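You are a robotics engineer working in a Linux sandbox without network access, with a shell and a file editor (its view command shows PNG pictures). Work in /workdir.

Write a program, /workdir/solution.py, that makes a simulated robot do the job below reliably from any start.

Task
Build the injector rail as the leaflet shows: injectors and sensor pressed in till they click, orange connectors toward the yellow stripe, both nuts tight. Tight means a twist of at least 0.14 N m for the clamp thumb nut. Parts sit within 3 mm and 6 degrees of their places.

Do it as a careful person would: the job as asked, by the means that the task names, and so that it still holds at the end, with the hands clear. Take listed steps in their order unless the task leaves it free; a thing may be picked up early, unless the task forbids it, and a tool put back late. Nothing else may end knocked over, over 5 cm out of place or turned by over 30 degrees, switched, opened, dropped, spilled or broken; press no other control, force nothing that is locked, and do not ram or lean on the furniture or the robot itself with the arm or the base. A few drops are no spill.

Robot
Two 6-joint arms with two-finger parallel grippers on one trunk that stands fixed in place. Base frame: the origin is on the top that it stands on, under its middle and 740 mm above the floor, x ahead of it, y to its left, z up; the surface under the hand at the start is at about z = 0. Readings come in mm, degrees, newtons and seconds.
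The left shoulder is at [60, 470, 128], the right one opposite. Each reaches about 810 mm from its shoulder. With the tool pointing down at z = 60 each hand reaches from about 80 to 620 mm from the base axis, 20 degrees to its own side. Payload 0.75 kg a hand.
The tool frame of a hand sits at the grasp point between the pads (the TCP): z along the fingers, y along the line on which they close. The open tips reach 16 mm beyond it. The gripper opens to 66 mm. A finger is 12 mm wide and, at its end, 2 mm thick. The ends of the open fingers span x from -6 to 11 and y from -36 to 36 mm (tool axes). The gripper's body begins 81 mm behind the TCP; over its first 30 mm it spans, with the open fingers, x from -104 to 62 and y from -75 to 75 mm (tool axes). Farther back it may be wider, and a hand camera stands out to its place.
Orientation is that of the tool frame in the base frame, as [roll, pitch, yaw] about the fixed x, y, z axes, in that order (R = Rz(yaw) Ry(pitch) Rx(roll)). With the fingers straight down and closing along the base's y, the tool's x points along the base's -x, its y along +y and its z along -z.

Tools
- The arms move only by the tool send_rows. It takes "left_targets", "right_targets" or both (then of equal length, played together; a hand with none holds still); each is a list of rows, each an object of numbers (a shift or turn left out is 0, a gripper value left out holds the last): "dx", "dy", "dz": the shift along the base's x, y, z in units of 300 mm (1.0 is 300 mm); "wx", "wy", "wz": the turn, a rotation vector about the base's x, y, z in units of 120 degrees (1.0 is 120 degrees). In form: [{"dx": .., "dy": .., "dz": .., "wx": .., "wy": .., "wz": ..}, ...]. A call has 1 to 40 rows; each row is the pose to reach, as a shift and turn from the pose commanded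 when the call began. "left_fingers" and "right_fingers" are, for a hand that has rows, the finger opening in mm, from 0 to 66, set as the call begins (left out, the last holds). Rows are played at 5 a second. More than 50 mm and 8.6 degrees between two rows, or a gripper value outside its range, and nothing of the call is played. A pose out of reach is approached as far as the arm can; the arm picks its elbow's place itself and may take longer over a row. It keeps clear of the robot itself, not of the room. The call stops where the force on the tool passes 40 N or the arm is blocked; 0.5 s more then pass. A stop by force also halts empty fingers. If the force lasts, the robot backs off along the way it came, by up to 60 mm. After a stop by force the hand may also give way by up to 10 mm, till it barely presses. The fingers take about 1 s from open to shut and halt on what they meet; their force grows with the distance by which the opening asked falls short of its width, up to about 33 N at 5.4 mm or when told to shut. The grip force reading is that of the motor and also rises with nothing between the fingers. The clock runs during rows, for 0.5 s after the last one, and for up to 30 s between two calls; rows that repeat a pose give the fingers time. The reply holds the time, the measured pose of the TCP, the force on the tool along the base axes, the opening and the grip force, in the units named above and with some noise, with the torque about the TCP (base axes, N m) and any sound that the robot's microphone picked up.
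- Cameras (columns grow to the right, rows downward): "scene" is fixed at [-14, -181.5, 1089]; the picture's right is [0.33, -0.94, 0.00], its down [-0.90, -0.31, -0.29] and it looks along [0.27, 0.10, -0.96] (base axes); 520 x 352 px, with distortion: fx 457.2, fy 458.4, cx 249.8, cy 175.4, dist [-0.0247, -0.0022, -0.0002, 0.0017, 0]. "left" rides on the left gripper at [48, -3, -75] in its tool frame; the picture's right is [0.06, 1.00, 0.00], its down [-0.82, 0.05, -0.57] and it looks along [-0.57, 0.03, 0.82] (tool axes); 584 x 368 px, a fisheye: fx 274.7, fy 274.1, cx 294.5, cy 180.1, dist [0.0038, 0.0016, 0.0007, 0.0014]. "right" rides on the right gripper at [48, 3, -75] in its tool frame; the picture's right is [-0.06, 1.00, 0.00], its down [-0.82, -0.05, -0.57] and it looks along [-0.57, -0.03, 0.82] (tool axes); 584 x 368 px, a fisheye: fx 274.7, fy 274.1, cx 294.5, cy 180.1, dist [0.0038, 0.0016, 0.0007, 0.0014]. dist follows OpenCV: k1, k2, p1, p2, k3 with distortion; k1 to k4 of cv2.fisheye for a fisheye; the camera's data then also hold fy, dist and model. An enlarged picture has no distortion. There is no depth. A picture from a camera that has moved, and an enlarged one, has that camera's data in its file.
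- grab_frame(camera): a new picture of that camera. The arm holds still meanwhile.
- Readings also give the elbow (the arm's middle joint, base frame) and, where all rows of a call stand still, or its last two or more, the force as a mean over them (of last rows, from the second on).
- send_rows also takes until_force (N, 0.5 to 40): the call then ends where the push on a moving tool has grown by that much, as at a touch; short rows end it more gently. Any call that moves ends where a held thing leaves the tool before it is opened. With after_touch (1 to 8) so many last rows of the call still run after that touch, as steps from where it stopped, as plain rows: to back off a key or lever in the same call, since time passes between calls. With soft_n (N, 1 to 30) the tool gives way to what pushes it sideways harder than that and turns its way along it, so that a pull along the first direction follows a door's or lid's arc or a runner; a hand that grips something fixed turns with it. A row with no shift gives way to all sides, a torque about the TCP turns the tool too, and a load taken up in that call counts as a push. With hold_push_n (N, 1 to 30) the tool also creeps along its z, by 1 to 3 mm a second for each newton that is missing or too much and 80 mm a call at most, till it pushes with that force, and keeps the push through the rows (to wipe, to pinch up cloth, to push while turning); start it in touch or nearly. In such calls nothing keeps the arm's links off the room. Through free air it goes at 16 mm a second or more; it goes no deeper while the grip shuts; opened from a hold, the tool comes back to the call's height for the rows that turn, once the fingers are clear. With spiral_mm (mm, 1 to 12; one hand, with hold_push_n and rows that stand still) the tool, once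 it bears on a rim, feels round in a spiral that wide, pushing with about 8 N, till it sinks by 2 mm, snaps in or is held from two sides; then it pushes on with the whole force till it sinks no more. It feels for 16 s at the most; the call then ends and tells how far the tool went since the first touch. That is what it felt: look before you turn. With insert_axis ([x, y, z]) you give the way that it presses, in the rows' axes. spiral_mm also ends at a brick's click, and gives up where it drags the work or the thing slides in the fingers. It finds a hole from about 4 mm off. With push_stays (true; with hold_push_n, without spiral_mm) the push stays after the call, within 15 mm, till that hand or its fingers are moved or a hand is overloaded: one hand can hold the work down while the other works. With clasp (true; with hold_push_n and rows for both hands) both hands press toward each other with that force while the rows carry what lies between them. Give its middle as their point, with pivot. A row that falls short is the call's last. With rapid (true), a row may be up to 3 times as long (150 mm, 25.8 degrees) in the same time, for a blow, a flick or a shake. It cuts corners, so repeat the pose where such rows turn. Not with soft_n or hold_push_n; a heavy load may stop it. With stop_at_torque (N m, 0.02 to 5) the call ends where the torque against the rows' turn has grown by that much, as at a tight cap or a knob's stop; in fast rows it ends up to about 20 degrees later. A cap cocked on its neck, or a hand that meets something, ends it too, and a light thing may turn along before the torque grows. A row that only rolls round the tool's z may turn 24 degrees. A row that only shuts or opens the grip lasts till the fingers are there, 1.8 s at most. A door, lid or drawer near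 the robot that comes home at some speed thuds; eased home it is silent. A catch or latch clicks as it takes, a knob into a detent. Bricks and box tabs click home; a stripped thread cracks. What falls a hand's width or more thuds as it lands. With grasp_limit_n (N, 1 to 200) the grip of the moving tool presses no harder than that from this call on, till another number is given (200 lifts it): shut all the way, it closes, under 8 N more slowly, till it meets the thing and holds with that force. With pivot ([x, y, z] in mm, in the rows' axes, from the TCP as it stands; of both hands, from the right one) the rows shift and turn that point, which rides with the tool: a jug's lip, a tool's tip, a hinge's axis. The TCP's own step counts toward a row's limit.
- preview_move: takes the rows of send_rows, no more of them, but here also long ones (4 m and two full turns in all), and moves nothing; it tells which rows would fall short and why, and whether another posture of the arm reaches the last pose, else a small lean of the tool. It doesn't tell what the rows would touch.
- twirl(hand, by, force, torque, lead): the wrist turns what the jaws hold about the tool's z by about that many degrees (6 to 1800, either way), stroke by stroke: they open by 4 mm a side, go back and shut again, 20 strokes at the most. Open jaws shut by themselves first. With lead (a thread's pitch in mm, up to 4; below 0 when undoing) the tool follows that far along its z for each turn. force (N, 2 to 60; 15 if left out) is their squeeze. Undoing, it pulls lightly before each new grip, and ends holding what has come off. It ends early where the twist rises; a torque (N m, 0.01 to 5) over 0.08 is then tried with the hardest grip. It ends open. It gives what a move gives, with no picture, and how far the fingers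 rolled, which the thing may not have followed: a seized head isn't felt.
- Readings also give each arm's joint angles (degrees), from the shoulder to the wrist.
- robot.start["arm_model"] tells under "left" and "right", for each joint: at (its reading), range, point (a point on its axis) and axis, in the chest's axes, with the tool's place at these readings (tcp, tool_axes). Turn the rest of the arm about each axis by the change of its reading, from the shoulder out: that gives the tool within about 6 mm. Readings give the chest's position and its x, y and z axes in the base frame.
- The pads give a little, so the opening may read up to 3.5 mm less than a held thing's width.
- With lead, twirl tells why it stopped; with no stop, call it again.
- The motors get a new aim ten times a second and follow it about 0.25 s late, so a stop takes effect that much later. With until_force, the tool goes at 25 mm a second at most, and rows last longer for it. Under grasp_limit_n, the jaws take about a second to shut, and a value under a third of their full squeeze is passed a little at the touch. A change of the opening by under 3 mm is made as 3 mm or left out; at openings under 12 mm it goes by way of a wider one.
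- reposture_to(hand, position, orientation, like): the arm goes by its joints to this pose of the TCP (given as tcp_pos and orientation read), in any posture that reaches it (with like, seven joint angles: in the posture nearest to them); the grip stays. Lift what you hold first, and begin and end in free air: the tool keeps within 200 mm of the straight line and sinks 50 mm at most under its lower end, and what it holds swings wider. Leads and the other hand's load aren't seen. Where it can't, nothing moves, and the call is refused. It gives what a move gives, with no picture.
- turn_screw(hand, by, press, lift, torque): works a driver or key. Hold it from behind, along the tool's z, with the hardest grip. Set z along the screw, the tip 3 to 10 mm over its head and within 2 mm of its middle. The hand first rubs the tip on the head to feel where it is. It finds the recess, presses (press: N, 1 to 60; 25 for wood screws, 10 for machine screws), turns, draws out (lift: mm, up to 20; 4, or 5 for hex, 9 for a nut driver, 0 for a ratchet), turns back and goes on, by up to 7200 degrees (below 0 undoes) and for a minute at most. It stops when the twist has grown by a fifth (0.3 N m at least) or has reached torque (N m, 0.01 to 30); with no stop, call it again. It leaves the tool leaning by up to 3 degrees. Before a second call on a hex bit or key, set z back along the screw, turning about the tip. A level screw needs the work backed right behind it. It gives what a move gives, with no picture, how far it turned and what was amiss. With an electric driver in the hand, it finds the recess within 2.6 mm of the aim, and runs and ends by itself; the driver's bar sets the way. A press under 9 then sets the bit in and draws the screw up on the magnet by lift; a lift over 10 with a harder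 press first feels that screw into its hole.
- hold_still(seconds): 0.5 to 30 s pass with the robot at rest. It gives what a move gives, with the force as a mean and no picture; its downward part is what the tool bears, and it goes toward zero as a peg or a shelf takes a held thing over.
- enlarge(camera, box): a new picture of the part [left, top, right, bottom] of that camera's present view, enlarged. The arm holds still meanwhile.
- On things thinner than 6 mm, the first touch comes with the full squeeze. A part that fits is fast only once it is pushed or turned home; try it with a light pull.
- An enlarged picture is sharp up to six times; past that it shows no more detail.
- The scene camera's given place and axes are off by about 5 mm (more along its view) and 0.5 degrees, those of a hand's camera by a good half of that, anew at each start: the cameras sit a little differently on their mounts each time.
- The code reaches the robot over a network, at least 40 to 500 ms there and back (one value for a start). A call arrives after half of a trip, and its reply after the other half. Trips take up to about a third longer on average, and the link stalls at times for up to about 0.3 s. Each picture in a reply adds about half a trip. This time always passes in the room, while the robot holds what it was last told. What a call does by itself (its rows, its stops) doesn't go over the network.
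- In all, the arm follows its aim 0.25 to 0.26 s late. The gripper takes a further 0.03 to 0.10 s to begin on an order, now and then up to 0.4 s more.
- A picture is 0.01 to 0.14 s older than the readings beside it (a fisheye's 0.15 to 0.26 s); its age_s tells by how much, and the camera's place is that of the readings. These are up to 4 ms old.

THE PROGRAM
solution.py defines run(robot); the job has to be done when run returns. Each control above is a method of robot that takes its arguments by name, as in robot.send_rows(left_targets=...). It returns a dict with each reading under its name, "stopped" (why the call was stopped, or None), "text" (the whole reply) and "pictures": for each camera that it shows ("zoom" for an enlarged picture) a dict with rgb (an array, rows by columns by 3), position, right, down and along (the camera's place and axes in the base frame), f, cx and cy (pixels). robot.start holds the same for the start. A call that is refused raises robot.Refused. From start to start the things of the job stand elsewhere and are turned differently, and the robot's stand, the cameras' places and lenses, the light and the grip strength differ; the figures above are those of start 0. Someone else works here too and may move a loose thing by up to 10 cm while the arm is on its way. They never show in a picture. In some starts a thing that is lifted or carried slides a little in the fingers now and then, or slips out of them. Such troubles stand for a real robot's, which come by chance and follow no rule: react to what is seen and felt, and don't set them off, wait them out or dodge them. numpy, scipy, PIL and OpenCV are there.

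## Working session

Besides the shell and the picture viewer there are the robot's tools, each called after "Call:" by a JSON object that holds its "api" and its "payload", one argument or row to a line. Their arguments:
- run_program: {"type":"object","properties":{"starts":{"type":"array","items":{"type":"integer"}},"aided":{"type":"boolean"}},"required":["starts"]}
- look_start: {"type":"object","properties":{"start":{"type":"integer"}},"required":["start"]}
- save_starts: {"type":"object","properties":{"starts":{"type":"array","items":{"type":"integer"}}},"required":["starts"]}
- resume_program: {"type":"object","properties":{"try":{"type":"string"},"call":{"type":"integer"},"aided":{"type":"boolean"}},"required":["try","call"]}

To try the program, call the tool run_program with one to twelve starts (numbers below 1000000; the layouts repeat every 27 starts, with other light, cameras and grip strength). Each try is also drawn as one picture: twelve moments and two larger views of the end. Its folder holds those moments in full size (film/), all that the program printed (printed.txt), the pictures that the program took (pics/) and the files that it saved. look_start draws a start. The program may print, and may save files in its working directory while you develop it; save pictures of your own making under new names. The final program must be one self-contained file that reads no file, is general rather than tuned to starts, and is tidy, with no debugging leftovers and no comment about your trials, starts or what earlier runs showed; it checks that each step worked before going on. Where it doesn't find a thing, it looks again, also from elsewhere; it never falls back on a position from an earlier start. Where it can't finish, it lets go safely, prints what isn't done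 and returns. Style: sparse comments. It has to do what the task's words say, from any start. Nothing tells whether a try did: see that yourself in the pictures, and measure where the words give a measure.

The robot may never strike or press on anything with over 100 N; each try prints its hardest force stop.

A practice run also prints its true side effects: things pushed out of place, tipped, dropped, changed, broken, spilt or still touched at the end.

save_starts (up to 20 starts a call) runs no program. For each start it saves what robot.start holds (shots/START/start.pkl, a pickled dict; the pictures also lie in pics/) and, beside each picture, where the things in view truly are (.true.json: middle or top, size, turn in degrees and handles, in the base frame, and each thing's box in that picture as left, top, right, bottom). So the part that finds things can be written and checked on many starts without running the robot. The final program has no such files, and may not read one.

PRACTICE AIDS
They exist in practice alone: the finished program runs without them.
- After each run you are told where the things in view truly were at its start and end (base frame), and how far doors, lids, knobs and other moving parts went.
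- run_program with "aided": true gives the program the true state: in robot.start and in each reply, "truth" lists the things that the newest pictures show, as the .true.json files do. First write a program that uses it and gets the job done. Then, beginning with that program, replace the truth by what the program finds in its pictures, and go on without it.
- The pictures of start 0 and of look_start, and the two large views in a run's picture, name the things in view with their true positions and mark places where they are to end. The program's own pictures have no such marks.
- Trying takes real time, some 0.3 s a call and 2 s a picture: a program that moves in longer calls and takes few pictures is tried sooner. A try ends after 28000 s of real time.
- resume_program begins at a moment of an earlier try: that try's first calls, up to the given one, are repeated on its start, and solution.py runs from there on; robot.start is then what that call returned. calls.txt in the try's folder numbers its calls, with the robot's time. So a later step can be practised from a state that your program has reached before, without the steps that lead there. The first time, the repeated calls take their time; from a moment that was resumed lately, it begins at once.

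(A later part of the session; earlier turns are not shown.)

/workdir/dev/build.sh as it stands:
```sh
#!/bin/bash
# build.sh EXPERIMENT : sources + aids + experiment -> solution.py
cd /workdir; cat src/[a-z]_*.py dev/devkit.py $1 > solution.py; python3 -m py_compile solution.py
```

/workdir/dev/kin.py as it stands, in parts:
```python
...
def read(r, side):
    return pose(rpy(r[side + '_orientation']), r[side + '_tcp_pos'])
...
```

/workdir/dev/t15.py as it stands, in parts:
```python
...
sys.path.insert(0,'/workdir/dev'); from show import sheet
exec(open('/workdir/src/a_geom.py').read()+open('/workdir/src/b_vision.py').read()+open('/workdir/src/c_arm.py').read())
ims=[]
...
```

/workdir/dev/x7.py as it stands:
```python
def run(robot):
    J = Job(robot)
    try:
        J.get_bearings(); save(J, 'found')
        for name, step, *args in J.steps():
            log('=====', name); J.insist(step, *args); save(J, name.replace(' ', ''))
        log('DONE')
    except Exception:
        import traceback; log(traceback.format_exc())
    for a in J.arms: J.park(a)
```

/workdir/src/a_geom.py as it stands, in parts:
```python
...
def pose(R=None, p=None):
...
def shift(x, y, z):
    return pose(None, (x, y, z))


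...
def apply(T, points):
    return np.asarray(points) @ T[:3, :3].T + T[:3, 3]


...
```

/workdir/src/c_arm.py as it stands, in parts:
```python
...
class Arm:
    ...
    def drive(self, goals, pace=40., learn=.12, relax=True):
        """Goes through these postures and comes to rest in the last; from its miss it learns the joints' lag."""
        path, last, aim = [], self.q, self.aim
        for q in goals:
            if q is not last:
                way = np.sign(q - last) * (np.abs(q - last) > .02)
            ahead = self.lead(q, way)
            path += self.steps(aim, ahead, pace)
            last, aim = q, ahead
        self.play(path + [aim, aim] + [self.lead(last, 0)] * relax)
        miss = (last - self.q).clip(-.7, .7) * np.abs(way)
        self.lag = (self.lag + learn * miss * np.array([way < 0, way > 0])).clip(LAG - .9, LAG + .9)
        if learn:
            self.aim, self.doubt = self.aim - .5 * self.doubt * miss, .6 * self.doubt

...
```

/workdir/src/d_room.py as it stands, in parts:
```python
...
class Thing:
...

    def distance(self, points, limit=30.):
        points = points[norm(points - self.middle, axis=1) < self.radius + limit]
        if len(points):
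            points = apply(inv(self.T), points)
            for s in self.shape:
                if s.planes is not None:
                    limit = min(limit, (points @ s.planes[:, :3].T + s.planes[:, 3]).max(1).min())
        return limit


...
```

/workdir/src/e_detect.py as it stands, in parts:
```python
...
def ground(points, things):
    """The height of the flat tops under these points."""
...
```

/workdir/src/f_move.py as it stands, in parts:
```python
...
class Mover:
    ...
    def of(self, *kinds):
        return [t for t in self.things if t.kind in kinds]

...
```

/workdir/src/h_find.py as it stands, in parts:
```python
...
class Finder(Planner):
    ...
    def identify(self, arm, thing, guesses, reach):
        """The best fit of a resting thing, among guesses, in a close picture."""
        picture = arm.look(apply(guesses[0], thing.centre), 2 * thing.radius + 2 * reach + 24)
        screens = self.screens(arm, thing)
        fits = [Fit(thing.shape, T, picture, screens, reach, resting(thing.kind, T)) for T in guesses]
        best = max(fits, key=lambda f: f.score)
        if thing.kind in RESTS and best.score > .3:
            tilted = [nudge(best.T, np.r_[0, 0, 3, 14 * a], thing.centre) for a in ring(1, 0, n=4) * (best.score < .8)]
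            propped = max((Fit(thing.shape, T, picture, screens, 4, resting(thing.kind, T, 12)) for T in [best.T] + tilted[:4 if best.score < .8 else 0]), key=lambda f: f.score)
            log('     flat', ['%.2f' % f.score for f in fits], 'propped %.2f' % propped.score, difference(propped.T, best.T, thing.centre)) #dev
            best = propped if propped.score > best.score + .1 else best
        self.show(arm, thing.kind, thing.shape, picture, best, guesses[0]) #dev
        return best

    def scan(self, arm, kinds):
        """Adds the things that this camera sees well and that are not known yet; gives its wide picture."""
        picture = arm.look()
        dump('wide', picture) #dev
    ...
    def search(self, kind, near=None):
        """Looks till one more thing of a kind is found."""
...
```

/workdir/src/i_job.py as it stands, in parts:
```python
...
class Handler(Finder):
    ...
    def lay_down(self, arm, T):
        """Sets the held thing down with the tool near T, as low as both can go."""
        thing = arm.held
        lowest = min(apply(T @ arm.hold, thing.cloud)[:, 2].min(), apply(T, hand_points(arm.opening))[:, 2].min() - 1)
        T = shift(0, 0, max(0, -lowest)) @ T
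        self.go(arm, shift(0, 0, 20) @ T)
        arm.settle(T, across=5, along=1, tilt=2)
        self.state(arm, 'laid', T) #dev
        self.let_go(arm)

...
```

```bash
cd /workdir; head -230 runs/040_start15/out.txt | cut -c1-220
```

```text
leaflet [('0.99', array([ 439.86, -128.37]), np.float64(-88.08246185312656))] 1
rail [('0.93', array([284.36, -32.79]), np.float64(-89.86707001738276))] 2
left fingers 0.7663551401869159 [ 2.54  2.11  2.5  -0.07  0.09 -0.08]
  #3 whole rail 0.92 323 [ 6.14 23.99 -4.98  3.34  0.03  0.43] red 0.9 lit 0.8 yellow 1.0
  #4 whole rail 0.98 355 [-2.21 -0.69  0.52  0.19  0.49 -0.1 ] red 1.0 lit 0.9 yellow 1.0
  #5 whole rail 0.98 74 [ 0.61 -0.15  0.26 -0.08  0.58  0.49] red 1.0 lit 0.9 yellow 1.0
  #6 whole rail 0.98 277 [ 0.11  0.34  0.23  0.07 -0.24  0.12] red 1.0 lit 0.9 yellow 1.0
  #7 whole rail 0.93 99 [ 0.5  -0.36 -0.74  0.46 -0.1  -0.17] red 1.0 lit 0.8 yellow 1.0
  #8 whole rail 0.77 211 [ 0.9   0.09 -0.01  0.11 -0.23  0.16] red 0.5 lit 1.0 yellow 1.0
[ 0.02 -0.09 -0.13 -1.66 -2.67  0.83 -0.04  0.03 -0.22  2.28  2.26  2.53 -0.08  0.18 -0.06] [285.63 -33.71   0.01 -90.42]
right fingers 0.7354260089686099 [-0.78 -0.07 -0.18 -0.06 -0.02 -0.01]
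  #9 whole rail 0.94 335 [-5.52  3.16 -2.   -0.34  0.05  0.41] red 0.9 lit 0.9 yellow 1.0
  #10 whole rail 0.99 365 [-0.07  0.59  0.18 -0.3   0.09 -0.05] red 1.0 lit 1.0 yellow 1.0
  #11 whole rail 0.94 255 [ 0.12  0.15 -0.18 -0.2   0.39  0.1 ] red 1.0 lit 0.8 yellow 1.0
  #12 whole rail 0.75 171 [ 0.15  0.56  0.76 -0.25 -0.48  0.09] red 0.5 lit 0.9 yellow 1.0
  #13 whole rail 0.91 207 [ 0.07  0.93  0.01  0.22 -0.39 -0.  ] red 1.0 lit 0.8 yellow 1.0
  #14 whole rail 0.98 264 [ 0.11  0.07  0.77  0.14 -0.39 -0.04] red 1.0 lit 0.9 yellow 1.0
[-0.54 -0.2  -0.03 -0.16  0.06 -0.1   0.09 -0.59  0.01 -0.76 -0.28 -0.15 -0.18 -0.02 -0.  ] [285.35 -32.93   0.01 -90.46]
  #16 square block 0.93 164 [ 2.93 -1.72 -0.09  0.21 -0.02  0.96] wood 0.9
FOUND square block [ 362.55 -363.75    9.91] [-0. -0.  1.]
  #17 bar 0.73 223 [-0.51  0.2   0.01 -0.04 -0.02 -0.17] lit 1.0 steel 0.5
FOUND bar [ 239.44 -241.72    4.01] [-0.  0.  1.]
     flat ['0.54', '0.09', '0.28'] propped 0.87 [ 0.72  1.78 -4.92 -0.28 -0.66 -0.14]
  #18 injector 0.87 126 [ 0.96 -0.74 -4.99 -1.2   2.33 -0.55] orange 0.6 brass 1.0 black 1.0
FOUND injector [382.29 -27.09   4.96] [-0.27  0.96 -0.01]
     flat ['0.82'] propped 0.91 [ 0.35 -0.62 -0.98  1.08  0.83 -0.  ]
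  #19 nut 0.82 57 [ 0.22  0.66 -0.01 -0.    0.01 -0.  ] lit 0.9 brass 0.8
FOUND nut [ 468.53 -375.61    7.99] [0. 0. 1.]
  #20 nut 0.08 45 [ 5.35 -3.79 -0.01 -0.    0.   -0.  ] lit 0.0 brass 0.1
  #21 nut 0.16 68 [-2.6  -3.46  0.   -0.01  0.   -0.  ] lit 0.1 brass 0.2
  #22 nut 0.09 58 [ 4.28  2.92  0.01  0.   -0.    0.  ] lit 0.0 brass 0.1
     flat ['0.59'] propped 0.62 [-0.62  0.23 -1.74  1.17  0.62 -0.  ]
  #23 nut 0.59 67 [-4.71 -1.05 -0.   -0.    0.   -0.  ] lit 0.7 brass 0.5
     flat ['0.96'] propped 1.00 [-0.23  0.49 -0.93  1.63  0.39  0.  ]
  #24 seal 0.96 52 [ 1.41 -2.49 -0.02  0.01  0.01  0.  ] green 1.0 lit green 0.9
FOUND seal [200.51  36.98   5.48] [ 0. -0.  1.]
     flat ['1.00'] propped 1.00 [ 0.05  0.06 -0.11  1.38 -0.7   0.  ]
  #25 seal 1.00 48 [-1.05  2.05  0.    0.02  0.    0.  ] green 1.0 lit green 1.0
FOUND seal [385.78  80.97   5.5 ] [ 0. -0.  1.]
  #27 injector 0.14 93 [ 2.45 -0.5   0.01  0.   -0.    0.03] orange 0.2 brass 0.1 black 0.1
     flat ['0.53', '0.16', '0.17'] propped 0.91 [ 0.64  2.03 -5.93  0.61  0.19  0.18]
  #28 injector 0.91 143 [ 1.72  2.89 -6.01 -1.11 -2.44  7.22] orange 0.8 brass 0.9 black 1.0
FOUND injector [183.06 -76.46   3.93] [-0.41 -0.91 -0.  ]
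     flat ['0.81'] propped 0.82 [-0.19 -0.27 -1.51 -2.65 -1.06  0.55]
  #29 sensor 0.81 169 [-1.83 -0.52 -0.02 -0.08 -0.03  1.87] brass 0.6 black 1.0 blue 0.9
FOUND sensor [  90.4  -228.55   10.38] [-0.37  0.93 -0.  ]
  #30 nut 0.11 71 [-1.18  4.46  0.    0.    0.01 -0.  ] lit 0.0 brass 0.2
  #31 nut 0.26 43 [-2.24 -0.48 -0.01 -0.    0.    0.  ] lit 0.3 brass 0.2
     flat ['0.40'] propped 0.62 [ 1.29  1.1  -1.5   3.84 -4.98  0.19]
  #32 nut 0.62 76 [ 0.33 -3.1  -1.58  3.85 -4.97  0.19] lit 0.7 brass 0.6
FOUND nut [ 179.3  -148.71    6.5 ] [-0.09 -0.07  0.99]
  #36 injector 0.20 138 [-3.16  0.93  0.    0.02 -0.01  1.17] orange 0.2 brass 0.1 black 0.3
  #38 long block 0.68 239 [-1.28 -0.04  0.2   0.34  0.04 -0.35] wood 0.7
FOUND long block [323.33 247.04  16.26] [ 0.   -0.01  1.  ]
     flat ['0.72', '0.16', '0.16'] propped 0.91 [ 1.71  1.32 -4.02 -0.57  0.83 -0.39]
  #39 injector 0.91 143 [-0.7  -0.32 -4.1  -1.69  4.23 -2.1 ] orange 0.8 brass 0.9 black 1.0
FOUND injector [486.37 246.17   5.84] [-0.29  0.96 -0.01]
     flat ['0.65', '0.10', '0.22'] propped 0.97 [-0.56  0.61 -2.82  0.24  1.02  0.23]
  #40 injector 0.97 142 [ 1.91  2.93 -2.94  0.    0.12 10.43] orange 1.0 brass 1.0 black 0.9
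FOUND injector [227.57 239.87   6.86] [ 0.19  0.98 -0.  ]
     flat ['1.00'] propped 1.00 [-0.15 -0.29  0.67  0.86 -0.9  -0.  ]
  #41 seal 1.00 65 [-1.24  1.16  0.    0.01 -0.01 -0.  ] green 1.0 lit green 1.0
FOUND seal [408.73 315.22   5.5 ] [-0. -0.  1.]
     flat ['1.00'] propped 1.00 [-0.14  0.05 -0.24  0.34  1.03  0.  ]
  #42 seal 1.00 49 [ 1.69  0.48 -0.01  0.01  0.01  0.  ] green 1.0 lit green 1.0
FOUND seal [ 96.13 205.64   5.49] [ 0. -0.  1.]
leaflet [('0.95', array([ 439.62, -132.39]), np.float64(-88.59021760089698)), ('0.95', array([ 439.65, -132.95]), np.float64(-88.40169812013406))]
SAVED found 108.4 cpu 11
===== seal 1
plan seal direct left 1.7 [200.51  36.98   5.48] [-72.25  27.43  91.91   1.64  63.54 148.29] [-0.  0. -1.] -> [285.83  27.07  34.01] [ -62.76   32.33   76.31    1.65   74.22 -138.13] [ 0.  0. -1.]
     flat ['1.00'] propped 1.00 [ 0.05 -0.03  0.15  0.06 -0.24 -0.  ]
  #47 seal 1.00 147 [ 0.02 -0.38  0.15  0.01 -0.12 -0.  ] green 1.0 lit green 1.0
     flat ['0.99'] propped 0.99 [ 0.02 -0.01  0.05 -0.04 -0.09  0.  ]
  #48 seal 0.99 207 [-0.21 -0.38  0.27 -0.08 -0.15  0.  ] green 1.0 lit green 1.0
  t131 at [ 0.46  0.4  -0.75 -0.23 -0.22 -0.02] F [ 0.8 -2.8  0.4] open 28.9 0.1 
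  t134 gripped [ 0.27  0.3  -0.64 -0.31 -0.16 -0.01] F [-0.3 -3.   0. ] open 16.3 1.5 
     firm 0.85 slid 0.95 [ 0.88 -0.   -1.07  0.   -3.35  0.  ]
  #49 hold 0.95 190 [ 0.65 -0.58  1.08  2.22  2.51 -0.  ] green 1.0 lit green 0.9
     firm 0.89 slid 0.98 [-0.37 -0.    0.33  0.    4.33 -0.  ]
  #50 hold 0.98 163 [ 0.09  0.34 -0.35 -4.17  1.16  0.01] green 1.0 lit green 1.0
  #51 rail 0.95 148 [ 0.18  0.1   0.61 -0.04 -0.11  0.1 ] red 1.0 lit 0.8 yellow 1.0
  t150 align [-0.76 -0.01  9.33 -3.99  1.69 -0.2 ] F [-0.1  0.4 -1.1] open 16.3 1.6 
  #52 rail 0.96 126 [ 0.03 -0.07  0.53 -0.01  0.01  0.  ] red 1.0 lit 0.9 yellow 1.0
  t154 align [-0.19 -0.15  0.67  0.03 -0.2   0.09] F [ 2.  -4.3  0.7] open 16.3 1.0 
  t157 lower 0.6  F [ 0.   0.3 -1.7] open 16.3 1.4 
  t157 down [-0.19  0.6  -3.91  0.38 -0.06  0.13] F [ 0.   0.3 -1.7] open 16.3 1.4 
  #53 rail 0.90 140 [0.11 0.35 0.58 0.02 0.   0.01] red 1.0 lit 0.7 yellow 1.0
  #54 set seal 1.00 143 [-0.3   0.08  0.24 -0.99  0.19 -0.19] green 1.0 lit green 1.0
SEAL [-0.03 -0.31  0.26 -0.18 -0.99 -0.19] ([280.0, 31.0, 35.0], -5.0, 0)
SAVED seal1 161.6 cpu 14
===== seal 2
plan seal direct left 2.9 [385.78  80.97   5.5 ] [-50.29  36.65  75.52   1.63  70.72 148.17] [-0.  0. -1.] -> [285.83 -12.96  34.01] [-65.08  39.79  63.02   1.61  80.06 159.54] [ 0.  0. -1.]
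     flat ['1.00'] propped 1.00 [ 0.12 -0.03  0.34 -0.09 -0.12  0.  ]
  #55 seal 1.00 147 [-0.49 -0.97  0.4  -0.05 -0.14  0.  ] green 1.0 lit green 1.0
     flat ['1.00'] propped 1.00 [ 0.05 -0.02  0.12 -0.06 -0.05 -0.  ]
  #56 seal 1.00 207 [ 0.61  0.39  0.42 -0.01 -0.15 -0.  ] green 1.0 lit green 1.0
  t180 at [-0.06  0.45 -0.13  0.05 -0.14 -0.1 ] F [-3.3  4.9 -1.9] open 29.3 0.0 
  t182 gripped [ 0.43  0.05  0.29 -0.02 -0.33 -0.1 ] F [-0.9  1.9 -0.4] open 16.7 0.7 
     firm 0.86 slid 0.92 [ 0.88  0.   -1.33 -0.   -3.37 -0.  ]
  #57 hold 0.86 163 [ 0.27 -0.09  0.49 -0.   -0.   -0.  ] green 1.0 lit green 0.7
     firm 0.99 slid 1.00 [ 0.06  0.   -0.05  0.    1.06  0.  ]
  #58 hold 0.99 163 [ 0.05 -0.05  0.03 -0.03 -0.03 -0.  ] green 1.0 lit green 1.0
  #59 rail 0.94 163 [ 0.51  0.05  0.62  0.05 -0.04  0.02] red 1.0 lit 0.8 yellow 1.0
  t188 align [-1.89  1.19 11.39  0.25  0.15  0.13] F [-2.4  8.1 -3. ] open 16.7 0.8 
  #60 rail 0.94 155 [ 0.01  0.24  0.48  0.07 -0.06  0.06] red 1.0 lit 0.8 yellow 1.0
  t192 align [ 0.46 -0.17 -0.13  0.1  -0.28 -0.17] F [ 0.5 -1.9 -0.3] open 16.7 1.1 
  t194 lower 0.2  F [-1.7  3.7 -0.7] open 16.7 0.9 
  t194 down [ 0.36  0.55 -4.25  0.25 -0.22 -0.17] F [-1.7  3.7 -0.7] open 16.7 0.9 
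  #61 rail 0.92 192 [-0.11  0.62  0.61  0.13 -0.07  0.06] red 1.0 lit 0.8 yellow 1.0
  #62 set seal 1.00 143 [ 0.59 -0.27 -0.04 -0.88 -0.37  0.  ] green 1.0 lit green 1.0
SEAL [ 0.33  0.62 -0.01  0.37 -0.88  0.  ] ([280.0, -10.0, 35.0], -146.0, 0)
SAVED seal2 198.7 cpu 17
===== seal 3
plan seal direct left 3.8 [408.73 315.22   5.5 ] [-17.99  20.27 104.95  -9.79  64.69 -52.11] [-0.16 -0.13 -0.98] -> [285.8  -53.    34.01] [-68.54  38.97  65.35   6.76  67.58 154.34] [ 0.15 -0.15 -0.98]
     flat ['1.00'] propped 1.00 [-0.07 -0.07  0.57  0.02 -0.22  0.  ]
  #63 seal 1.00 150 [ 0.56 -0.31  0.53 -0.18  0.08  0.  ] green 1.0 lit green 1.0
     flat ['1.00'] propped 1.00 [-0.02 -0.02  0.18  0.07 -0.06 -0.  ]
  #64 seal 1.00 209 [-0.74 -0.11  0.58 -0.09  0.13 -0.  ] green 1.0 lit green 1.0
  t220 at [-0.31  0.6   0.55  0.1   0.61 -0.05] F [-1.2  1.2 -1.8] open 28.9 0.1 
  t222 gripped [ 0.29 -0.11  0.97  0.02  0.55 -0.03] F [-0.3  1.  -0.7] open 16.0 1.6 
     firm 0.84 slid 0.84 [ 0.53  0.   -1.16  0.   -0.78 -0.  ]
  #65 hold 0.84 171 [-0.1  -0.08  0.74 -0.    0.    0.  ] green 1.0 lit green 0.6
     firm 0.99 slid 0.99 [ 0.24  0.   -0.55  0.    0.14  0.  ]
  #66 hold 0.99 173 [ 0.07 -0.07  0.49 -0.01 -0.01  0.  ] green 1.0 lit green 1.0
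  #67 rail 0.94 125 [-0.02  0.46  0.88 -0.02 -0.06  0.09] red 1.0 lit 0.8 yellow 1.0
  t235 align [-0.09 -0.05  9.93  0.08  0.07  0.04] F [-0.9  2.4 -1.9] open 16.0 1.6 
  #68 rail 0.93 121 [ 0.14  0.48  0.61  0.01 -0.08  0.06] red 1.0 lit 0.7 yellow 1.0
  t248 align [-0.15 -0.    0.41 -0.36 -0.06 -0.06] F [ 1.  -5.4  0.4] open 16.0 1.3 
  t251 lower -0.2  F [-0.4  0.  -1.5] open 16.0 1.2 
  t251 down [-0.76  0.62 -4.73  0.09  0.17 -0.01] F [-0.4  0.  -1.5] open 16.0 1.2 
  #69 rail 0.90 165 [ 0.17  0.11  0.53  0.   -0.08  0.04] red 1.0 lit 0.7 green 1.0 yellow 1.0
  #70 set seal 0.99 151 [ 0.09 -0.42 -0.15 -0.26 -2.34 -0.02] green 1.0 lit green 1.0
SEAL [ 0.43  0.18 -0.15  2.34 -0.24 -0.02] ([280.0, -50.0, 35.0], 120.0, 0)
SAVED seal3 256.6 cpu 19
===== seal 4
plan seal direct left 4.8 [ 96.13 205.64   5.49] [-63.89   0.05 137.94 -30.66  52.   117.19] [-0.38 -0.14 -0.91] -> [285.39 -92.82  34.01] [-67.02  38.99  67.45  -2.85  52.74   9.68] [ 0.1  -0.39 -0.91]
     flat ['0.96'] propped 1.00 [ 0.44  0.17  0.53  0.28 -0.22 -0.  ]
  #71 seal 0.96 138 [ 0.51 -0.34  0.2   0.04  0.06 -0.  ] green 0.9 lit green 1.0
     flat ['0.99'] propped 1.00 [ 0.23  0.1   0.24  0.07 -0.27  0.  ]
  #72 seal 0.99 205 [ 0.54 -0.19  0.36  0.03 -0.06  0.  ] green 1.0 lit green 1.0
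  t269 at [-0.07  0.02 -0.12  0.13 -0.04 -0.02] F [-1.7  1.9 -2.1] open 29.3 0.0 
  t272 gripped [ 0.11 -0.39  0.18  0.12 -0.04 -0.12] F [-0.6  0.1  0.9] open 17.5 0.7 
     firm 0.89 slid 0.87 [ 0.15 -0.    0.04 -0.    0.42  0.  ]
  #73 hold 0.89 167 [ 0.08  0.03 -0.15  0.   -0.01 -0.  ] green 0.9 lit green 0.9
     firm 0.80 slid 0.82 [ 0.12 -0.   -0.16  0.    0.5  -0.  ]
  #74 hold 0.80 167 [ 0.03 -0.11 -0.15  0.01  0.    0.  ] green 0.7 lit green 0.9
  #75 rail 0.84 184 [ 0.29  0.36 -0.26 -0.01 -0.05 -0.01] red 0.6 lit green 0.9 green 1.0 yellow 1.0 lit 0.7
  t281 align [0.21 1.16 8.13 0.73 0.11 0.09] F [-0.7  0.9 -1.5] open 17.5 1.2 
  #76 rail 0.92 193 [ 0.39  0.27  0.04  0.06 -0.06 -0.07] red 0.8 lit green 1.0 green 1.0 yellow 1.0 lit 0.8
  t300 align [ 0.66 -0.61  0.8   0.23 -0.93  0.44] F [-1.8  3.8 -2.3] open 17.5 0.5 
  #77 rail 0.92 193 [-0.31 -0.08  0.1  -0.01 -0.01 -0.  ] red 0.9 lit green 1.0 green 0.9 yellow 1.0 lit 0.7
  t316 align [-0.24  0.9  -1.62  0.53 -0.64  0.36] F [-0.3  2.4 -1.7] open 17.5 0.6 
  #78 rail 0.91 192 [-0.17  0.02  0.16  0.   -0.04 -0.03] red 0.9 lit green 1.0 green 0.9 yellow 1.0 lit 0.8
  t322 align [ 0.2  -0.08 -0.52  0.25 -0.79  0.34] F [ 0.2  1.6 -2. ] open 17.5 0.9 
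  t325 lower 0.4  F [-2.5  6.5 -2. ] open 17.5 0.4 
  t325 down [-0.78 -0.09 -4.05  0.53 -0.38  0.38] F [-2.5  6.5 -2. ] open 17.5 0.4 
  #79 rail 0.83 191 [-0.73  0.25 -0.91  0.08 -0.02 -0.12] red 0.7 lit green 0.9 green 1.0 yellow 1.0 lit 0.7
  #80 set seal 1.00 134 [-0.56 -0.35  0.59  0.2  -0.06 -0.  ] green 1.0 lit green 1.0
SEAL [ 0.34 -0.55  0.6   0.06  0.2  -0.  ] ([279.0, -90.0, 35.0], -115.0, 0)
SAVED seal4 330.3 cpu 21
===== injector 1
plan injector direct left 1.2 [227.57 239.87   6.86] [-34.26  -4.67 143.18 -29.38  40.31  89.91] [-0.07 -0.34 -0.94] -> [286.39  27.51  40.51] [-78.91  14.33 123.78 114.87  47.26  40.08] [ 0.76 -0.55 -0.34]
     flat ['0.63'] propped 0.92 [ 0.    2.11  2.27 -0.25  0.58 -0.68]
  #81 injector 0.92 164 [ 0.96 -2.91  2.18 -0.27  0.9   0.07] orange 0.9 brass 0.9 black 0.9
     flat ['0.89'] propped 0.91 [ 0.06  0.44  0.35  0.12 -0.1  -0.03]
  #82 injector 0.89 195 [-0.19 -0.18  0.09 -0.1  -0.19 -0.17] orange 0.8 brass 0.9 black 0.9
  t343 at [ 0.09 -0.17 -0.3  -0.01  0.09 -0.02] F [ 2.1 -1.  -0.5] open 25.8 0.1 
  t346 gripped [ 0.21 -0.24 -0.09 -0.12  0.01  0.01] F [-0.2 -0.7  0.5] open 7.6 21.6 
     firm 0.93 slid 0.96 [ 0.3   0.   -1.36  0.    0.46  0.  ]
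  #83 hold 0.93 55 [-0.04 -0.22  0.28 -0.02  0.    0.  ] brass 1.0 black 0.9
     firm 0.98 slid 1.00 [ 0.46  0.   -0.87  0.    0.51  0.  ]
  #84 hold 0.98 55 [-0.02  0.01  0.14  0.    0.01  0.  ] brass 1.0 black 1.0
  #85 rail 1.00 105 [ 0.09 -0.24 -0.03 -0.09  0.01  0.14] red 1.0 lit green 1.0 green 1.0 yellow 1.0 lit 1.0
  t359 align [-0.36  2.15  8.45  0.76  0.19 -0.27] F [-0.3  1.5 -1.6] open 7.6 22.0 
  #86 rail 0.96 120 [ 0.2   0.21 -0.1  -0.08  0.    0.09] red 1.0 lit green 0.8 green 0.9 yellow 1.0 lit 1.0
  t374 align [ 0.07 -0.38  0.83 -0.1   0.11 -0.26] F [ 0.8 -1.  -2. ] open 7.6 21.5 
  t377 lower -0.7  F [ 0.6 -1.5 -1.8] open 7.6 21.8 
  t377 dipped [-0.39  0.7  -6.66  0.55  0.32 -0.17] F [ 0.6 -1.5 -1.8] open 7.6 21.8 
  t379 down [  0.09   0.11 -22.96  -0.26   0.16   0.3 ] F [-0.8  1.4 -0.8] open 7.6 21.5 
STOOD ([285.0, 35.0, 55.0], 135.0, 0)
  #87 rail 0.63 248 [-1.7   0.42 -2.49 -0.01  0.16  0.01] red 0.8 green 0.2 lit green 0.1 yellow 1.0
  #88 rail 0.64 242 [-0.57 -0.15 -2.29 -0.01  0.1  -0.03] red 0.8 green 0.2 lit green 0.1 yellow 1.0
  #89 set injector 0.71 211 [-0.01 -1.03  1.71  0.26 -0.15  0.08] orange 0.4 brass 0.8 black 0.9
   stands [-59.17   0.76  15.99] [ 0. -0.  1.] 45.02305347838456
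  t405 gripped [-0.31 -0.13  0.47 -0.2  -0.13 -0.05] F [-0.3  0.8 -0.5] open 7.2 33.3 
  #90 rail 0.82 336 [ 1.04 -0.53  0.13 -0.1   0.03 -0.1 ] red 0.9 green 0.7 lit green 0.6 yellow 1.0
  #91 set injector 0.65 140 [ 0.19 -0.51  0.13  0.35  0.38 -0.19] orange 0.5 brass 0.5 black 0.9
   askew -0.2 ([273.0, 30.0, 55.0], -90.0, 0)
  t410 push 8 [ 0.   0.1 -0.3  0.  -0.   0. ] F [-0.2  1.2  0.2] open 7.6 33.4 
  t412 push 14 [ 0.14  0.4  -0.59 -0.05  0.28 -0.  ] F [-4.3  5.7  4.8] open 7.6 33.0 
  t413 push 20 [ 0.59  0.8  -0.68 -0.11  0.57  0.1 ] F [-2.8  6.1 11.9] open 7.6 32.6 
  t414 push 25 [ 0.5   0.9  -0.87 -0.12  0.67  0.2 ] F [-0.3  0.1 18.1] open 7.6 33.2 
  t416 push 29 [ 0.43  0.79 -1.56 -0.18  0.96  0.29] F [ 1.3 -2.5 24. ] open 7.6 33.4 heard: snap
  #92 rail 0.82 352 [ 0.89 -0.8   0.35 -0.07  0.05 -0.16] red 0.9 green 0.7 lit green 0.6 yellow 1.0
  #93 set injector 0.77 210 [ 0.09  0.14  0.17  0.03 -0.16 -0.02] orange 0.5 brass 1.0 black 0.8
PRESSED  snap [-60.17   0.23  12.49] [ 0. -0.  1.] 179.98425233284019 ([273.0, 30.0, 53.0], -90.0, 0) ([280.0, -42.0, 45.0], -90.0, 0)
SAVED injector1 421.7 cpu 24
===== injector 2
plan injector direct left 5.2 [486.37 246.17   5.84] [ -23.88   29.19   89.47    1.3    64.07 -131.31] [ 0.   -0.01 -1.  ] -> [285.46 -12.44  40.5 ] [ -85.09   32.02  109.82  115.71   74.84 -146.39] [ 0.91 -0.42 -0.  ]
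     flat ['0.59'] propped 0.96 [ 0.55  0.13  2.82  1.86 -4.27  0.65]
  #94 injector 0.96 165 [-2.71 -0.8   3.21  1.83 -4.22 -0.07] orange 0.9 brass 1.0 black 1.0
     flat ['0.95'] propped 0.95 [-0.    0.   -0.04  0.08 -0.27 -0.03]
  #95 injector 0.95 190 [ 0.42 -0.52 -0.02  0.28 -0.84 -0.05] orange 1.0 brass 1.0 black 0.9
  t435 at [-0.39  0.32 -0.67 -0.26  0.05  0.05] F [-1.4  0.9 -2.8] open 26.6 0.1 
  t438 gripped [-0.31  0.11 -0.26 -0.23 -0.05  0.05] F [-1.6  1.3 -0.7] open 8.0 17.7 
     firm 0.69 slid 0.69 [ 0.8   0.   -0.44 -0.    0.33  0.  ]
  #96 hold 0.69 151 [ 0.2  -0.73  0.24 -0.01 -0.   -0.  ] orange 0.7 brass 0.4 black 0.8
     firm 0.71 slid 0.76 [ 0.05  0.   -0.14 -0.    0.48  0.  ]
  #97 hold 0.71 151 [-0.09  0.04 -0.02  0.    0.01  0.  ] orange 0.8 brass 0.2 black 0.8
  #98 rail 0.78 57 [ 0.92 -0.21  1.05  0.06  0.04 -0.05] brass 0.8 black 0.7
  t449 align [-0.75  1.57  9.07  0.45  0.13  0.42] F [ 0.6 -0.4 -0.7] open 8.0 18.3 
  #99 rail 0.67 103 [ 0.17 -0.01  0.13  0.01  0.    0.04] orange 0.5 brass 0.8 black 0.7
  t455 align [0.36 0.1  0.37 0.1  0.44 0.18] F [-0.1  1.9 -2.1] open 8.0 17.6 
  t458 lower 0.4  F [-0.3  0.3 -1.1] open 8.0 17.8 
  t458 dipped [ 0.61  0.88 -5.64  0.69  0.41  0.2 ] F [-0.3  0.3 -1.1] open 8.0 17.8 
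  t460 down [  0.94  -0.51 -22.22  -0.14   0.04   0.08] F [ 0.3 -0.5 -1.7] open 8.0 17.8 
STOOD ([284.0, -4.0, 55.0], 149.0, 0)
  #100 rail 0.65 374 [ 0.61 -0.94  0.63 -0.1  -0.52 -0.14] red 0.9 lit green 0.3 orange 0.7 brass 0.7 green 0.2 yellow 0.8 black 0.5
  #101 rail 0.66 370 [ 0.16 -0.36  0.44 -0.23 -0.49 -0.04] red 0.9 lit green 0.2 orange 0.7 brass 0.8 green 0.2 yellow 0.8 black 0.6
  #102 set injector 0.67 203 [ 0.28 -1.1  -1.66 -0.13  0.61 -3.5 ] orange 0.3 brass 0.9 black 0.8
   stands [-19.47  -0.96  12.7 ] [-0.    0.01  1.  ] 56.55632848036712
  t496 gripped [ 0.01  0.33 -0.1   0.42  0.59  0.03] F [1.4 3.7 0.5] open 7.6 33.2 
  #103 rail 0.72 479 [-0.05 -0.31 -0.27 -0.33  0.17 -0.14] red 0.9 lit green 0.3 orange 0.4 brass 1.0 green 0.2 yellow 1.0 black 0.8
  #104 set injector 0.56 141 [-0.59 -0.75  0.69 -0.36  0.02 -0.33] orange 0.6 brass 0.5 black 0.6
   askew -0.3 ([273.0, -10.0, 55.0], -88.0, 0)
  t503 push 8 [ 0.09 -0.2  -0.1   0.    0.   -0.  ] F [-0.1 -1.   1.9] open 7.6 32.9 
  t505 push 14 [ 0.19 -0.3  -0.4  -0.    0.   -0.  ] F [0.1 1.9 8.5] open 7.6 32.9 
  t507 push 20 [ 0.29 -0.4  -0.5  -0.09  0.04 -0.  ] F [-1.1  0.7 13.9] open 7.6 32.7 
  t508 push 25 [ 0.38 -0.6  -0.7  -0.25  0.2  -0.  ] F [-4.  -6.7 15.4] open 7.6 32.9 
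  t509 push 29 [ 0.38 -0.7  -0.7  -0.25  0.2  -0.  ] F [-2.5 -2.2 19.9] open 7.6 33.2 
```

```bash
cd /workdir; python3 - <<'E'
import re
def sub(path, a, b, n=1):
    s = open(path).read(); assert s.count(a) >= 1, (path, a); open(path, 'w').write(s.replace(a, b, n))
sub('src/c_arm.py', "path, last, aim = [], self.q, self.aim\n", "path, last, aim, way = [], self.q, self.aim, np.zeros(6)\n")
sub('src/h_find.py', """            best = propped if propped.score > best.score + .1 else best
""", """            best = propped if propped.score > best.score + .1 else best
            # Size tells depth poorly: what seems sunk into its support is nearer along the line of sight.
            sight = picture.pose[:3, 3] - apply(best.T, thing.centre)
            level = ground(apply(best.T, thing.centre), self.of('rail', 'long block', 'square block', 'bar'))
            floor = level * (thing.bottom(guesses[0]) > level - 4) - 2 * (norm(sight) < 220)
            best.T = shift(*sight / sight[2] * max(0, floor - thing.bottom(best.T))) @ best.T
""")
sub('src/d_room.py', """    def distance(self""", """    def bottom(self, T):
        return apply(T, self.cloud)[:, 2].min()

    def distance(self""")
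sub('src/i_job.py', "lowest = min(apply(T @ arm.hold, thing.cloud)[:, 2].min(),", "lowest = min(thing.bottom(T @ arm.hold),")
E
cat > dev/s.py <<'E'
#!/usr/bin/env python3
# summary of the last N runs
import sys, glob, re, os
runs = sorted(glob.glob('/workdir/runs/*'))
n = int(sys.argv[1]) if len(sys.argv) > 1 else 1
for r in runs[-n:]:
    p = r + '/out.txt'
    if not os.path.exists(p): print(r, 'no out'); continue
    L = open(p).read().split('\n'); step = ''
    print('#####', os.path.basename(r), [l for l in L if l.startswith('SAVED')][-1:], 'DONE' if 'DONE' in L else 'NOT DONE', 'relays', sum(' relay ' in l for l in L))
    for i, l in enumerate(L):
        if l.startswith('====='): step = l[6:]
        if re.search('TROUBLE|STOP(?! .*torque)|GONE|RAIL MOVED|Error|^NUT|replan', l): print('  ', i + 1, step, '|', l.strip()[:200])
E
chmod +x dev/s.py; python3 -c "
import json
for t in json.load(open('/workdir/shots/15/pics/000_scene.true.json')) : print(t)
" | cut -c1-200 | head -30; dev/build.sh dev/x7.py
```

```text
time_s
things
```

Call:
{"api": "run_program", "payload": {
  "starts": [15],
  "aided": true
}}

```text
start 15: the program crashed; ended at 1150 s after 712 calls; force stops 1, the hardest at 40 N; side effects: none; picture: runs/041_start15/film.png
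truly, at the start (base frame, mm): injector rail body middle [280.0, -42.0, 45.0], turned -90.0 degrees; injector seal middle [89.0, 207.0, 6.0], turned 158.0 degrees; injector seal middle [400.0, 319.0, 6.0], turned 29.0 degrees; injector seal middle [194.0, 39.0, 6.0], turned 57.0 degrees; injector seal middle [379.0, 84.0, 6.0], turned -118.0 degrees; clamp bar middle [236.0, -240.0, 4.0], turned -5.0 degrees; gas injector middle [221.0, 241.0, 10.0], turned 170.0 degrees; gas injector middle [375.0, -25.0, 10.0], turned -164.0 degrees; gas injector middle [476.0, 249.0, 10.0], turned -163.0 degrees; gas injector middle [177.0, -76.0, 10.0], turned -24.0 degrees; clamp thumb nut middle [466.0, -371.0, 8.0], turned 101.0 degrees; clamp thumb nut middle [174.0, -148.0, 8.0], turned -41.0 degrees; pressure sensor middle [87.0, -228.0, 11.0], turned 112.0 degrees; injector block middle [315.0, 250.0, 16.0], turned -90.0 degrees; leaflet middle [529.0, -125.0, 133.0], turned -88.0 degrees; sensor block middle [360.0, -360.0, 10.0], turned -90.0 degrees
truly, at the end (base frame, mm): injector rail body middle [281.0, -37.0, 45.0], turned -89.0 degrees; injector seal middle [281.0, -44.0, 35.0], turned -134.0 degrees; injector seal middle [282.0, -84.0, 35.0], turned 137.0 degrees; injector seal middle [280.0, -4.0, 35.0], turned -155.0 degrees; clamp bar middle [280.0, -25.0, 79.0], turned 92.0 degrees; gas injector middle [273.0, -4.0, 53.0], turned -88.0 degrees; gas injector middle [275.0, -84.0, 53.0], turned -87.0 degrees; gas injector middle [272.0, 36.0, 53.0], turned -88.0 degrees; gas injector middle [274.0, -44.0, 53.0], turned -87.0 degrees; clamp thumb nut middle [139.0, 1.0, 8.0], turned -116.0 degrees; clamp thumb nut middle [280.0, 49.0, 93.0], turned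 -1.0 degrees; pressure sensor middle [284.0, -152.0, 43.0], turned -82.0 degrees; injector block middle [315.0, 250.0, 16.0], turned -90.0 degrees; sensor block middle [360.0, -360.0, 10.0], turned -90.0 degrees; leaflet middle [529.0, -125.0, 133.0], turned -88.0 degrees
Traceback (most recent call last):
  File "solution.py", line 1652, in run
    for a in J.arms: J.park(a)
                     ~~~~~~^^^
  File "solution.py", line 831, in park
    self.follow(arm, arm.solve(pose(downward(), (270, 470 * arm.sign, 260))))
    ~~~~~~~~~~~^^^^^^^^^^^^^^^^^^^^^^^^^^^^^^^^^^^^^^^^^^^^^^^^^^^^^^^^^^^^^^
  File "solution.py", line 836, in follow
    arm.drive(goals)
    ~~~~~~~~~^^^^^^^
  File "solution.py", line 424, in drive
    self.play(path + [aim, aim] + [self.lead(last, 0)] * relax)
    ~~~~~~~~~^^^^^^^^^^^^^^^^^^^^^^^^^^^^^^^^^^^^^^^^^^^^^^^^^^
  File "solution.py", line 387, in play
    raise Trouble('the %s arm was stopped: %s' % (self.side, why))
<run_path>.Trouble: the left arm was stopped: stopped in row 4 (left hand): the held thing left the tool; the commanded pose is now the measured one
```

```bash
cd /workdir; dev/s.py 1; grep -n "=====" runs/041_start15/out.txt | tail -5; tail -75 runs/041_start15/out.txt | cut -c1-220
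```

```text
##### 041_start15 ['SAVED clampbar 888.4 cpu 48'] NOT DONE relays 3
   119 seal 3 | GONE
   399 thumb nut 1 | replan [-1.6  -1.44 -0.78 -6.57  7.29 -0.76]
   436 thumb nut 1 | STOP stopped in row 13 (left hand): the held thing left the tool; the commanded pose is now the measured one [0.4 0.  0.6] [-0.01, -0.06, 0.02]
   437 thumb nut 1 | TROUBLE Trouble('the left arm was stopped: stopped in row 13 (left hand): the held thing left the tool; the commanded pose is now the measured one')
   442 thumb nut 1 | TROUBLE Trouble('there is no way to carry the nut')
   480 thumb nut 1 | STOP stopped in row 7 (left hand): the force on the tool passed its limit at 40 N (the readings are from after the stop); the commanded pose is now the measured one [-1.6  3.1 -3.4] [-0.18, -0.18, 0.0
   481 thumb nut 1 | TROUBLE Trouble('the left arm was stopped: stopped in row 7 (left hand): the force on the tool passed its limit at 40 N (the readings are from after the stop); the commanded pose is now the measured o
   482 thumb nut 1 | STOP stopped in row 6 (left hand): the held thing left the tool; the commanded pose is now the measured one [ 0.1 -0.5  0. ] [-0.13, -0.07, -0.04]
   533 thumb nut 1 | STOP stopped in row 4 (left hand): the held thing left the tool; the commanded pose is now the measured one [-1.   0.5 -1. ] [-0.07, -0.11, 0.0]
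304:===== injector 4
341:===== sensor
375:===== clamp bar
395:===== thumb nut 1
509:    log('=====', name); J.insist(step, *args); save(J, name.replace(' ', ''))
     flat ['0.88'] propped 0.88 [ 0.05 -0.13  0.18 -1.46 -0.57 -0.  ]
  #203 nut 0.88 75 [ 0.25 -0.61  0.01 -0.03 -0.03  0.  ] brass 0.8 lit 0.9
FOUND nut [285.15  68.01  91.06] [-0.  0.  1.]
     flat ['0.50'] propped 0.68 [-1.11  0.06 -2.61  0.15  1.08  0.  ]
  #204 nut 0.68 70 [-0.48  2.3   0.15  0.15  1.07  0.  ] brass 0.6 lit 0.8
FOUND nut [144.86  -1.29   8.15] [ 0.02 -0.    1.  ]
plan nut direct left 1.6 [285.15  68.01  91.06] [-60.63  22.98  82.34   1.59  77.64  31.7 ] [ 0. -0. -1.] -> [285.43  60.02  90.05] [-61.07  24.05  79.25   1.58  79.7  148.4 ] [ 0.  0. -1.]
     flat ['0.41'] propped 0.91 [ 0.16  2.8   4.63  1.19  0.22 -0.02]
  #205 nut 0.91 148 [-0.78 -1.72  4.67  1.18  0.21 -0.02] brass 0.9 lit 1.0
     flat ['0.88'] propped 0.86 [ 0.01  0.15  0.33 -0.86 -0.22 -0.  ]
  #206 nut 0.88 196 [ 0.42 -0.87  0.56 -0.14  0.03 -0.  ] brass 0.8 lit 1.0
  t1111 at [-0.81  0.41 -0.47 -0.38  0.62  0.14] F [ 1.5 -1.4 -0.3] open 33.1 0.0 
  t1114 gripped [ 0.1   0.8  -1.07 -0.39  0.42  0.23] F [-1.   3.   0.4] open 20.1 9.1 
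     firm 0.69 slid 0.73 [-1.03  0.   -0.47 -0.   -1.31 -0.  ]
  #207 hold 0.69 155 [-0.06 -1.07  0.4  -0.01  0.    0.  ] brass 0.6 lit 0.8
     firm 0.70 slid 0.71 [-0.05  0.    0.15 -0.   -0.22 -0.  ]
  #208 hold 0.70 154 [-0.02  0.01 -0.1   0.    0.    0.  ] brass 0.8 lit 0.5
  #209 rail 0.58 279 [ 0.61  4.82 -0.66  0.13  0.32  0.22] brass 0.2 red 0.9 orange 0.3 steel 1.0 lit 0.6 black 0.2
  t1122 align [-1.09 -4.3   9.34  0.59  0.17 -0.18] F [ 2.6 -3.  -1.2] open 20.1 7.9 
  #210 rail 0.58 277 [ 0.47  4.7  -0.68  0.14  0.29  0.23] brass 0.2 red 0.9 orange 0.3 steel 1.0 lit 0.7 black 0.1
  t1133 align [ 0.12  0.1   0.37  0.56  0.5  -0.33] F [-2.1  4.  -3.4] open 20.1 7.3 
  STOP stopped in row 7 (left hand): the force on the tool passed its limit at 40 N (the readings are from after the stop); the commanded pose is now the measured one [-1.6  3.1 -3.4] [-0.18, -0.18, 0.01]
TROUBLE Trouble('the left arm was stopped: stopped in row 7 (left hand): the force on the tool passed its limit at 40 N (the readings are from after the stop); the commanded pose is now the measured one')
  STOP stopped in row 6 (left hand): the held thing left the tool; the commanded pose is now the measured one [ 0.1 -0.5  0. ] [-0.13, -0.07, -0.04]
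Traceback (most recent call last):
  File "solution.py", line 1577, in insist
    return step(*args)
  File "solution.py", line 1527, in screw_on
    thing = self.standing('nut', x) or self.start_nut(x)
                                       ~~~~~~~~~~~~~~^^^
  File "solution.py", line 1516, in start_nut
    self.lower(arm, rail, STUD_TOP - 3)
    ~~~~~~~~~~^^^^^^^^^^^^^^^^^^^^^^^^^
  File "solution.py", line 1303, in lower
    arm.dip(left(), arm.hold[:3, 3])
    ~~~~~~~^^^^^^^^^^^^^^^^^^^^^^^^^
  File "solution.py", line 460, in dip
    self.drive([self.dipped(self.q, depth, point)], pace=2.5, learn=0, **options)
    ~~~~~~~~~~^^^^^^^^^^^^^^^^^^^^^^^^^^^^^^^^^^^^^^^^^^^^^^^^^^^^^^^^^^^^^^^^^^^
  File "solution.py", line 424, in drive
    self.play(path + [aim, aim] + [self.lead(last, 0)] * relax)
    ~~~~~~~~~^^^^^^^^^^^^^^^^^^^^^^^^^^^^^^^^^^^^^^^^^^^^^^^^^^
  File "solution.py", line 387, in play
    raise Trouble('the %s arm was stopped: %s' % (self.side, why))
<run_path>.Trouble: the left arm was stopped: stopped in row 7 (left hand): the force on the tool passed its limit at 40 N (the readings are from after the stop); the commanded pose is now the measured one

During handling of the above exception, another exception occurred:

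Traceback (most recent call last):
  File "solution.py", line 1648, in run
    log('=====', name); J.insist(step, *args); save(J, name.replace(' ', ''))
                        ~~~~~~~~^^^^^^^^^^^^^
  File "solution.py", line 1580, in insist
    self.recover()
    ~~~~~~~~~~~~^^
  File "solution.py", line 1380, in recover
    self.lay_down(arm, shift(0, 0, 1) @ arm.taken_at)
    ~~~~~~~~~~~~~^^^^^^^^^^^^^^^^^^^^^^^^^^^^^^^^^^^^
  File "solution.py", line 1242, in lay_down
    arm.settle(T, across=5, along=1, tilt=2)
    ~~~~~~~~~~^^^^^^^^^^^^^^^^^^^^^^^^^^^^^^
  File "solution.py", line 439, in settle
    self.line(T, 6)
    ~~~~~~~~~^^^^^^
  File "solution.py", line 434, in line
    self.drive([self.solve(nudge(start, d * k / n)) for k in range(1, n + 1)], **options)
    ~~~~~~~~~~^^^^^^^^^^^^^^^^^^^^^^^^^^^^^^^^^^^^^^^^^^^^^^^^^^^^^^^^^^^^^^^^^^^^^^^^^^^
  File "solution.py", line 424, in drive
    self.play(path + [aim, aim] + [self.lead(last, 0)] * relax)
    ~~~~~~~~~^^^^^^^^^^^^^^^^^^^^^^^^^^^^^^^^^^^^^^^^^^^^^^^^^^
  File "solution.py", line 387, in play
    raise Trouble('the %s arm was stopped: %s' % (self.side, why))
<run_path>.Trouble: the left arm was stopped: stopped in row 6 (left hand): the held thing left the tool; the commanded pose is now the measured one

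  STOP stopped in row 4 (left hand): the held thing left the tool; the commanded pose is now the measured one [-1.   0.5 -1. ] [-0.07, -0.11, 0.0]
```

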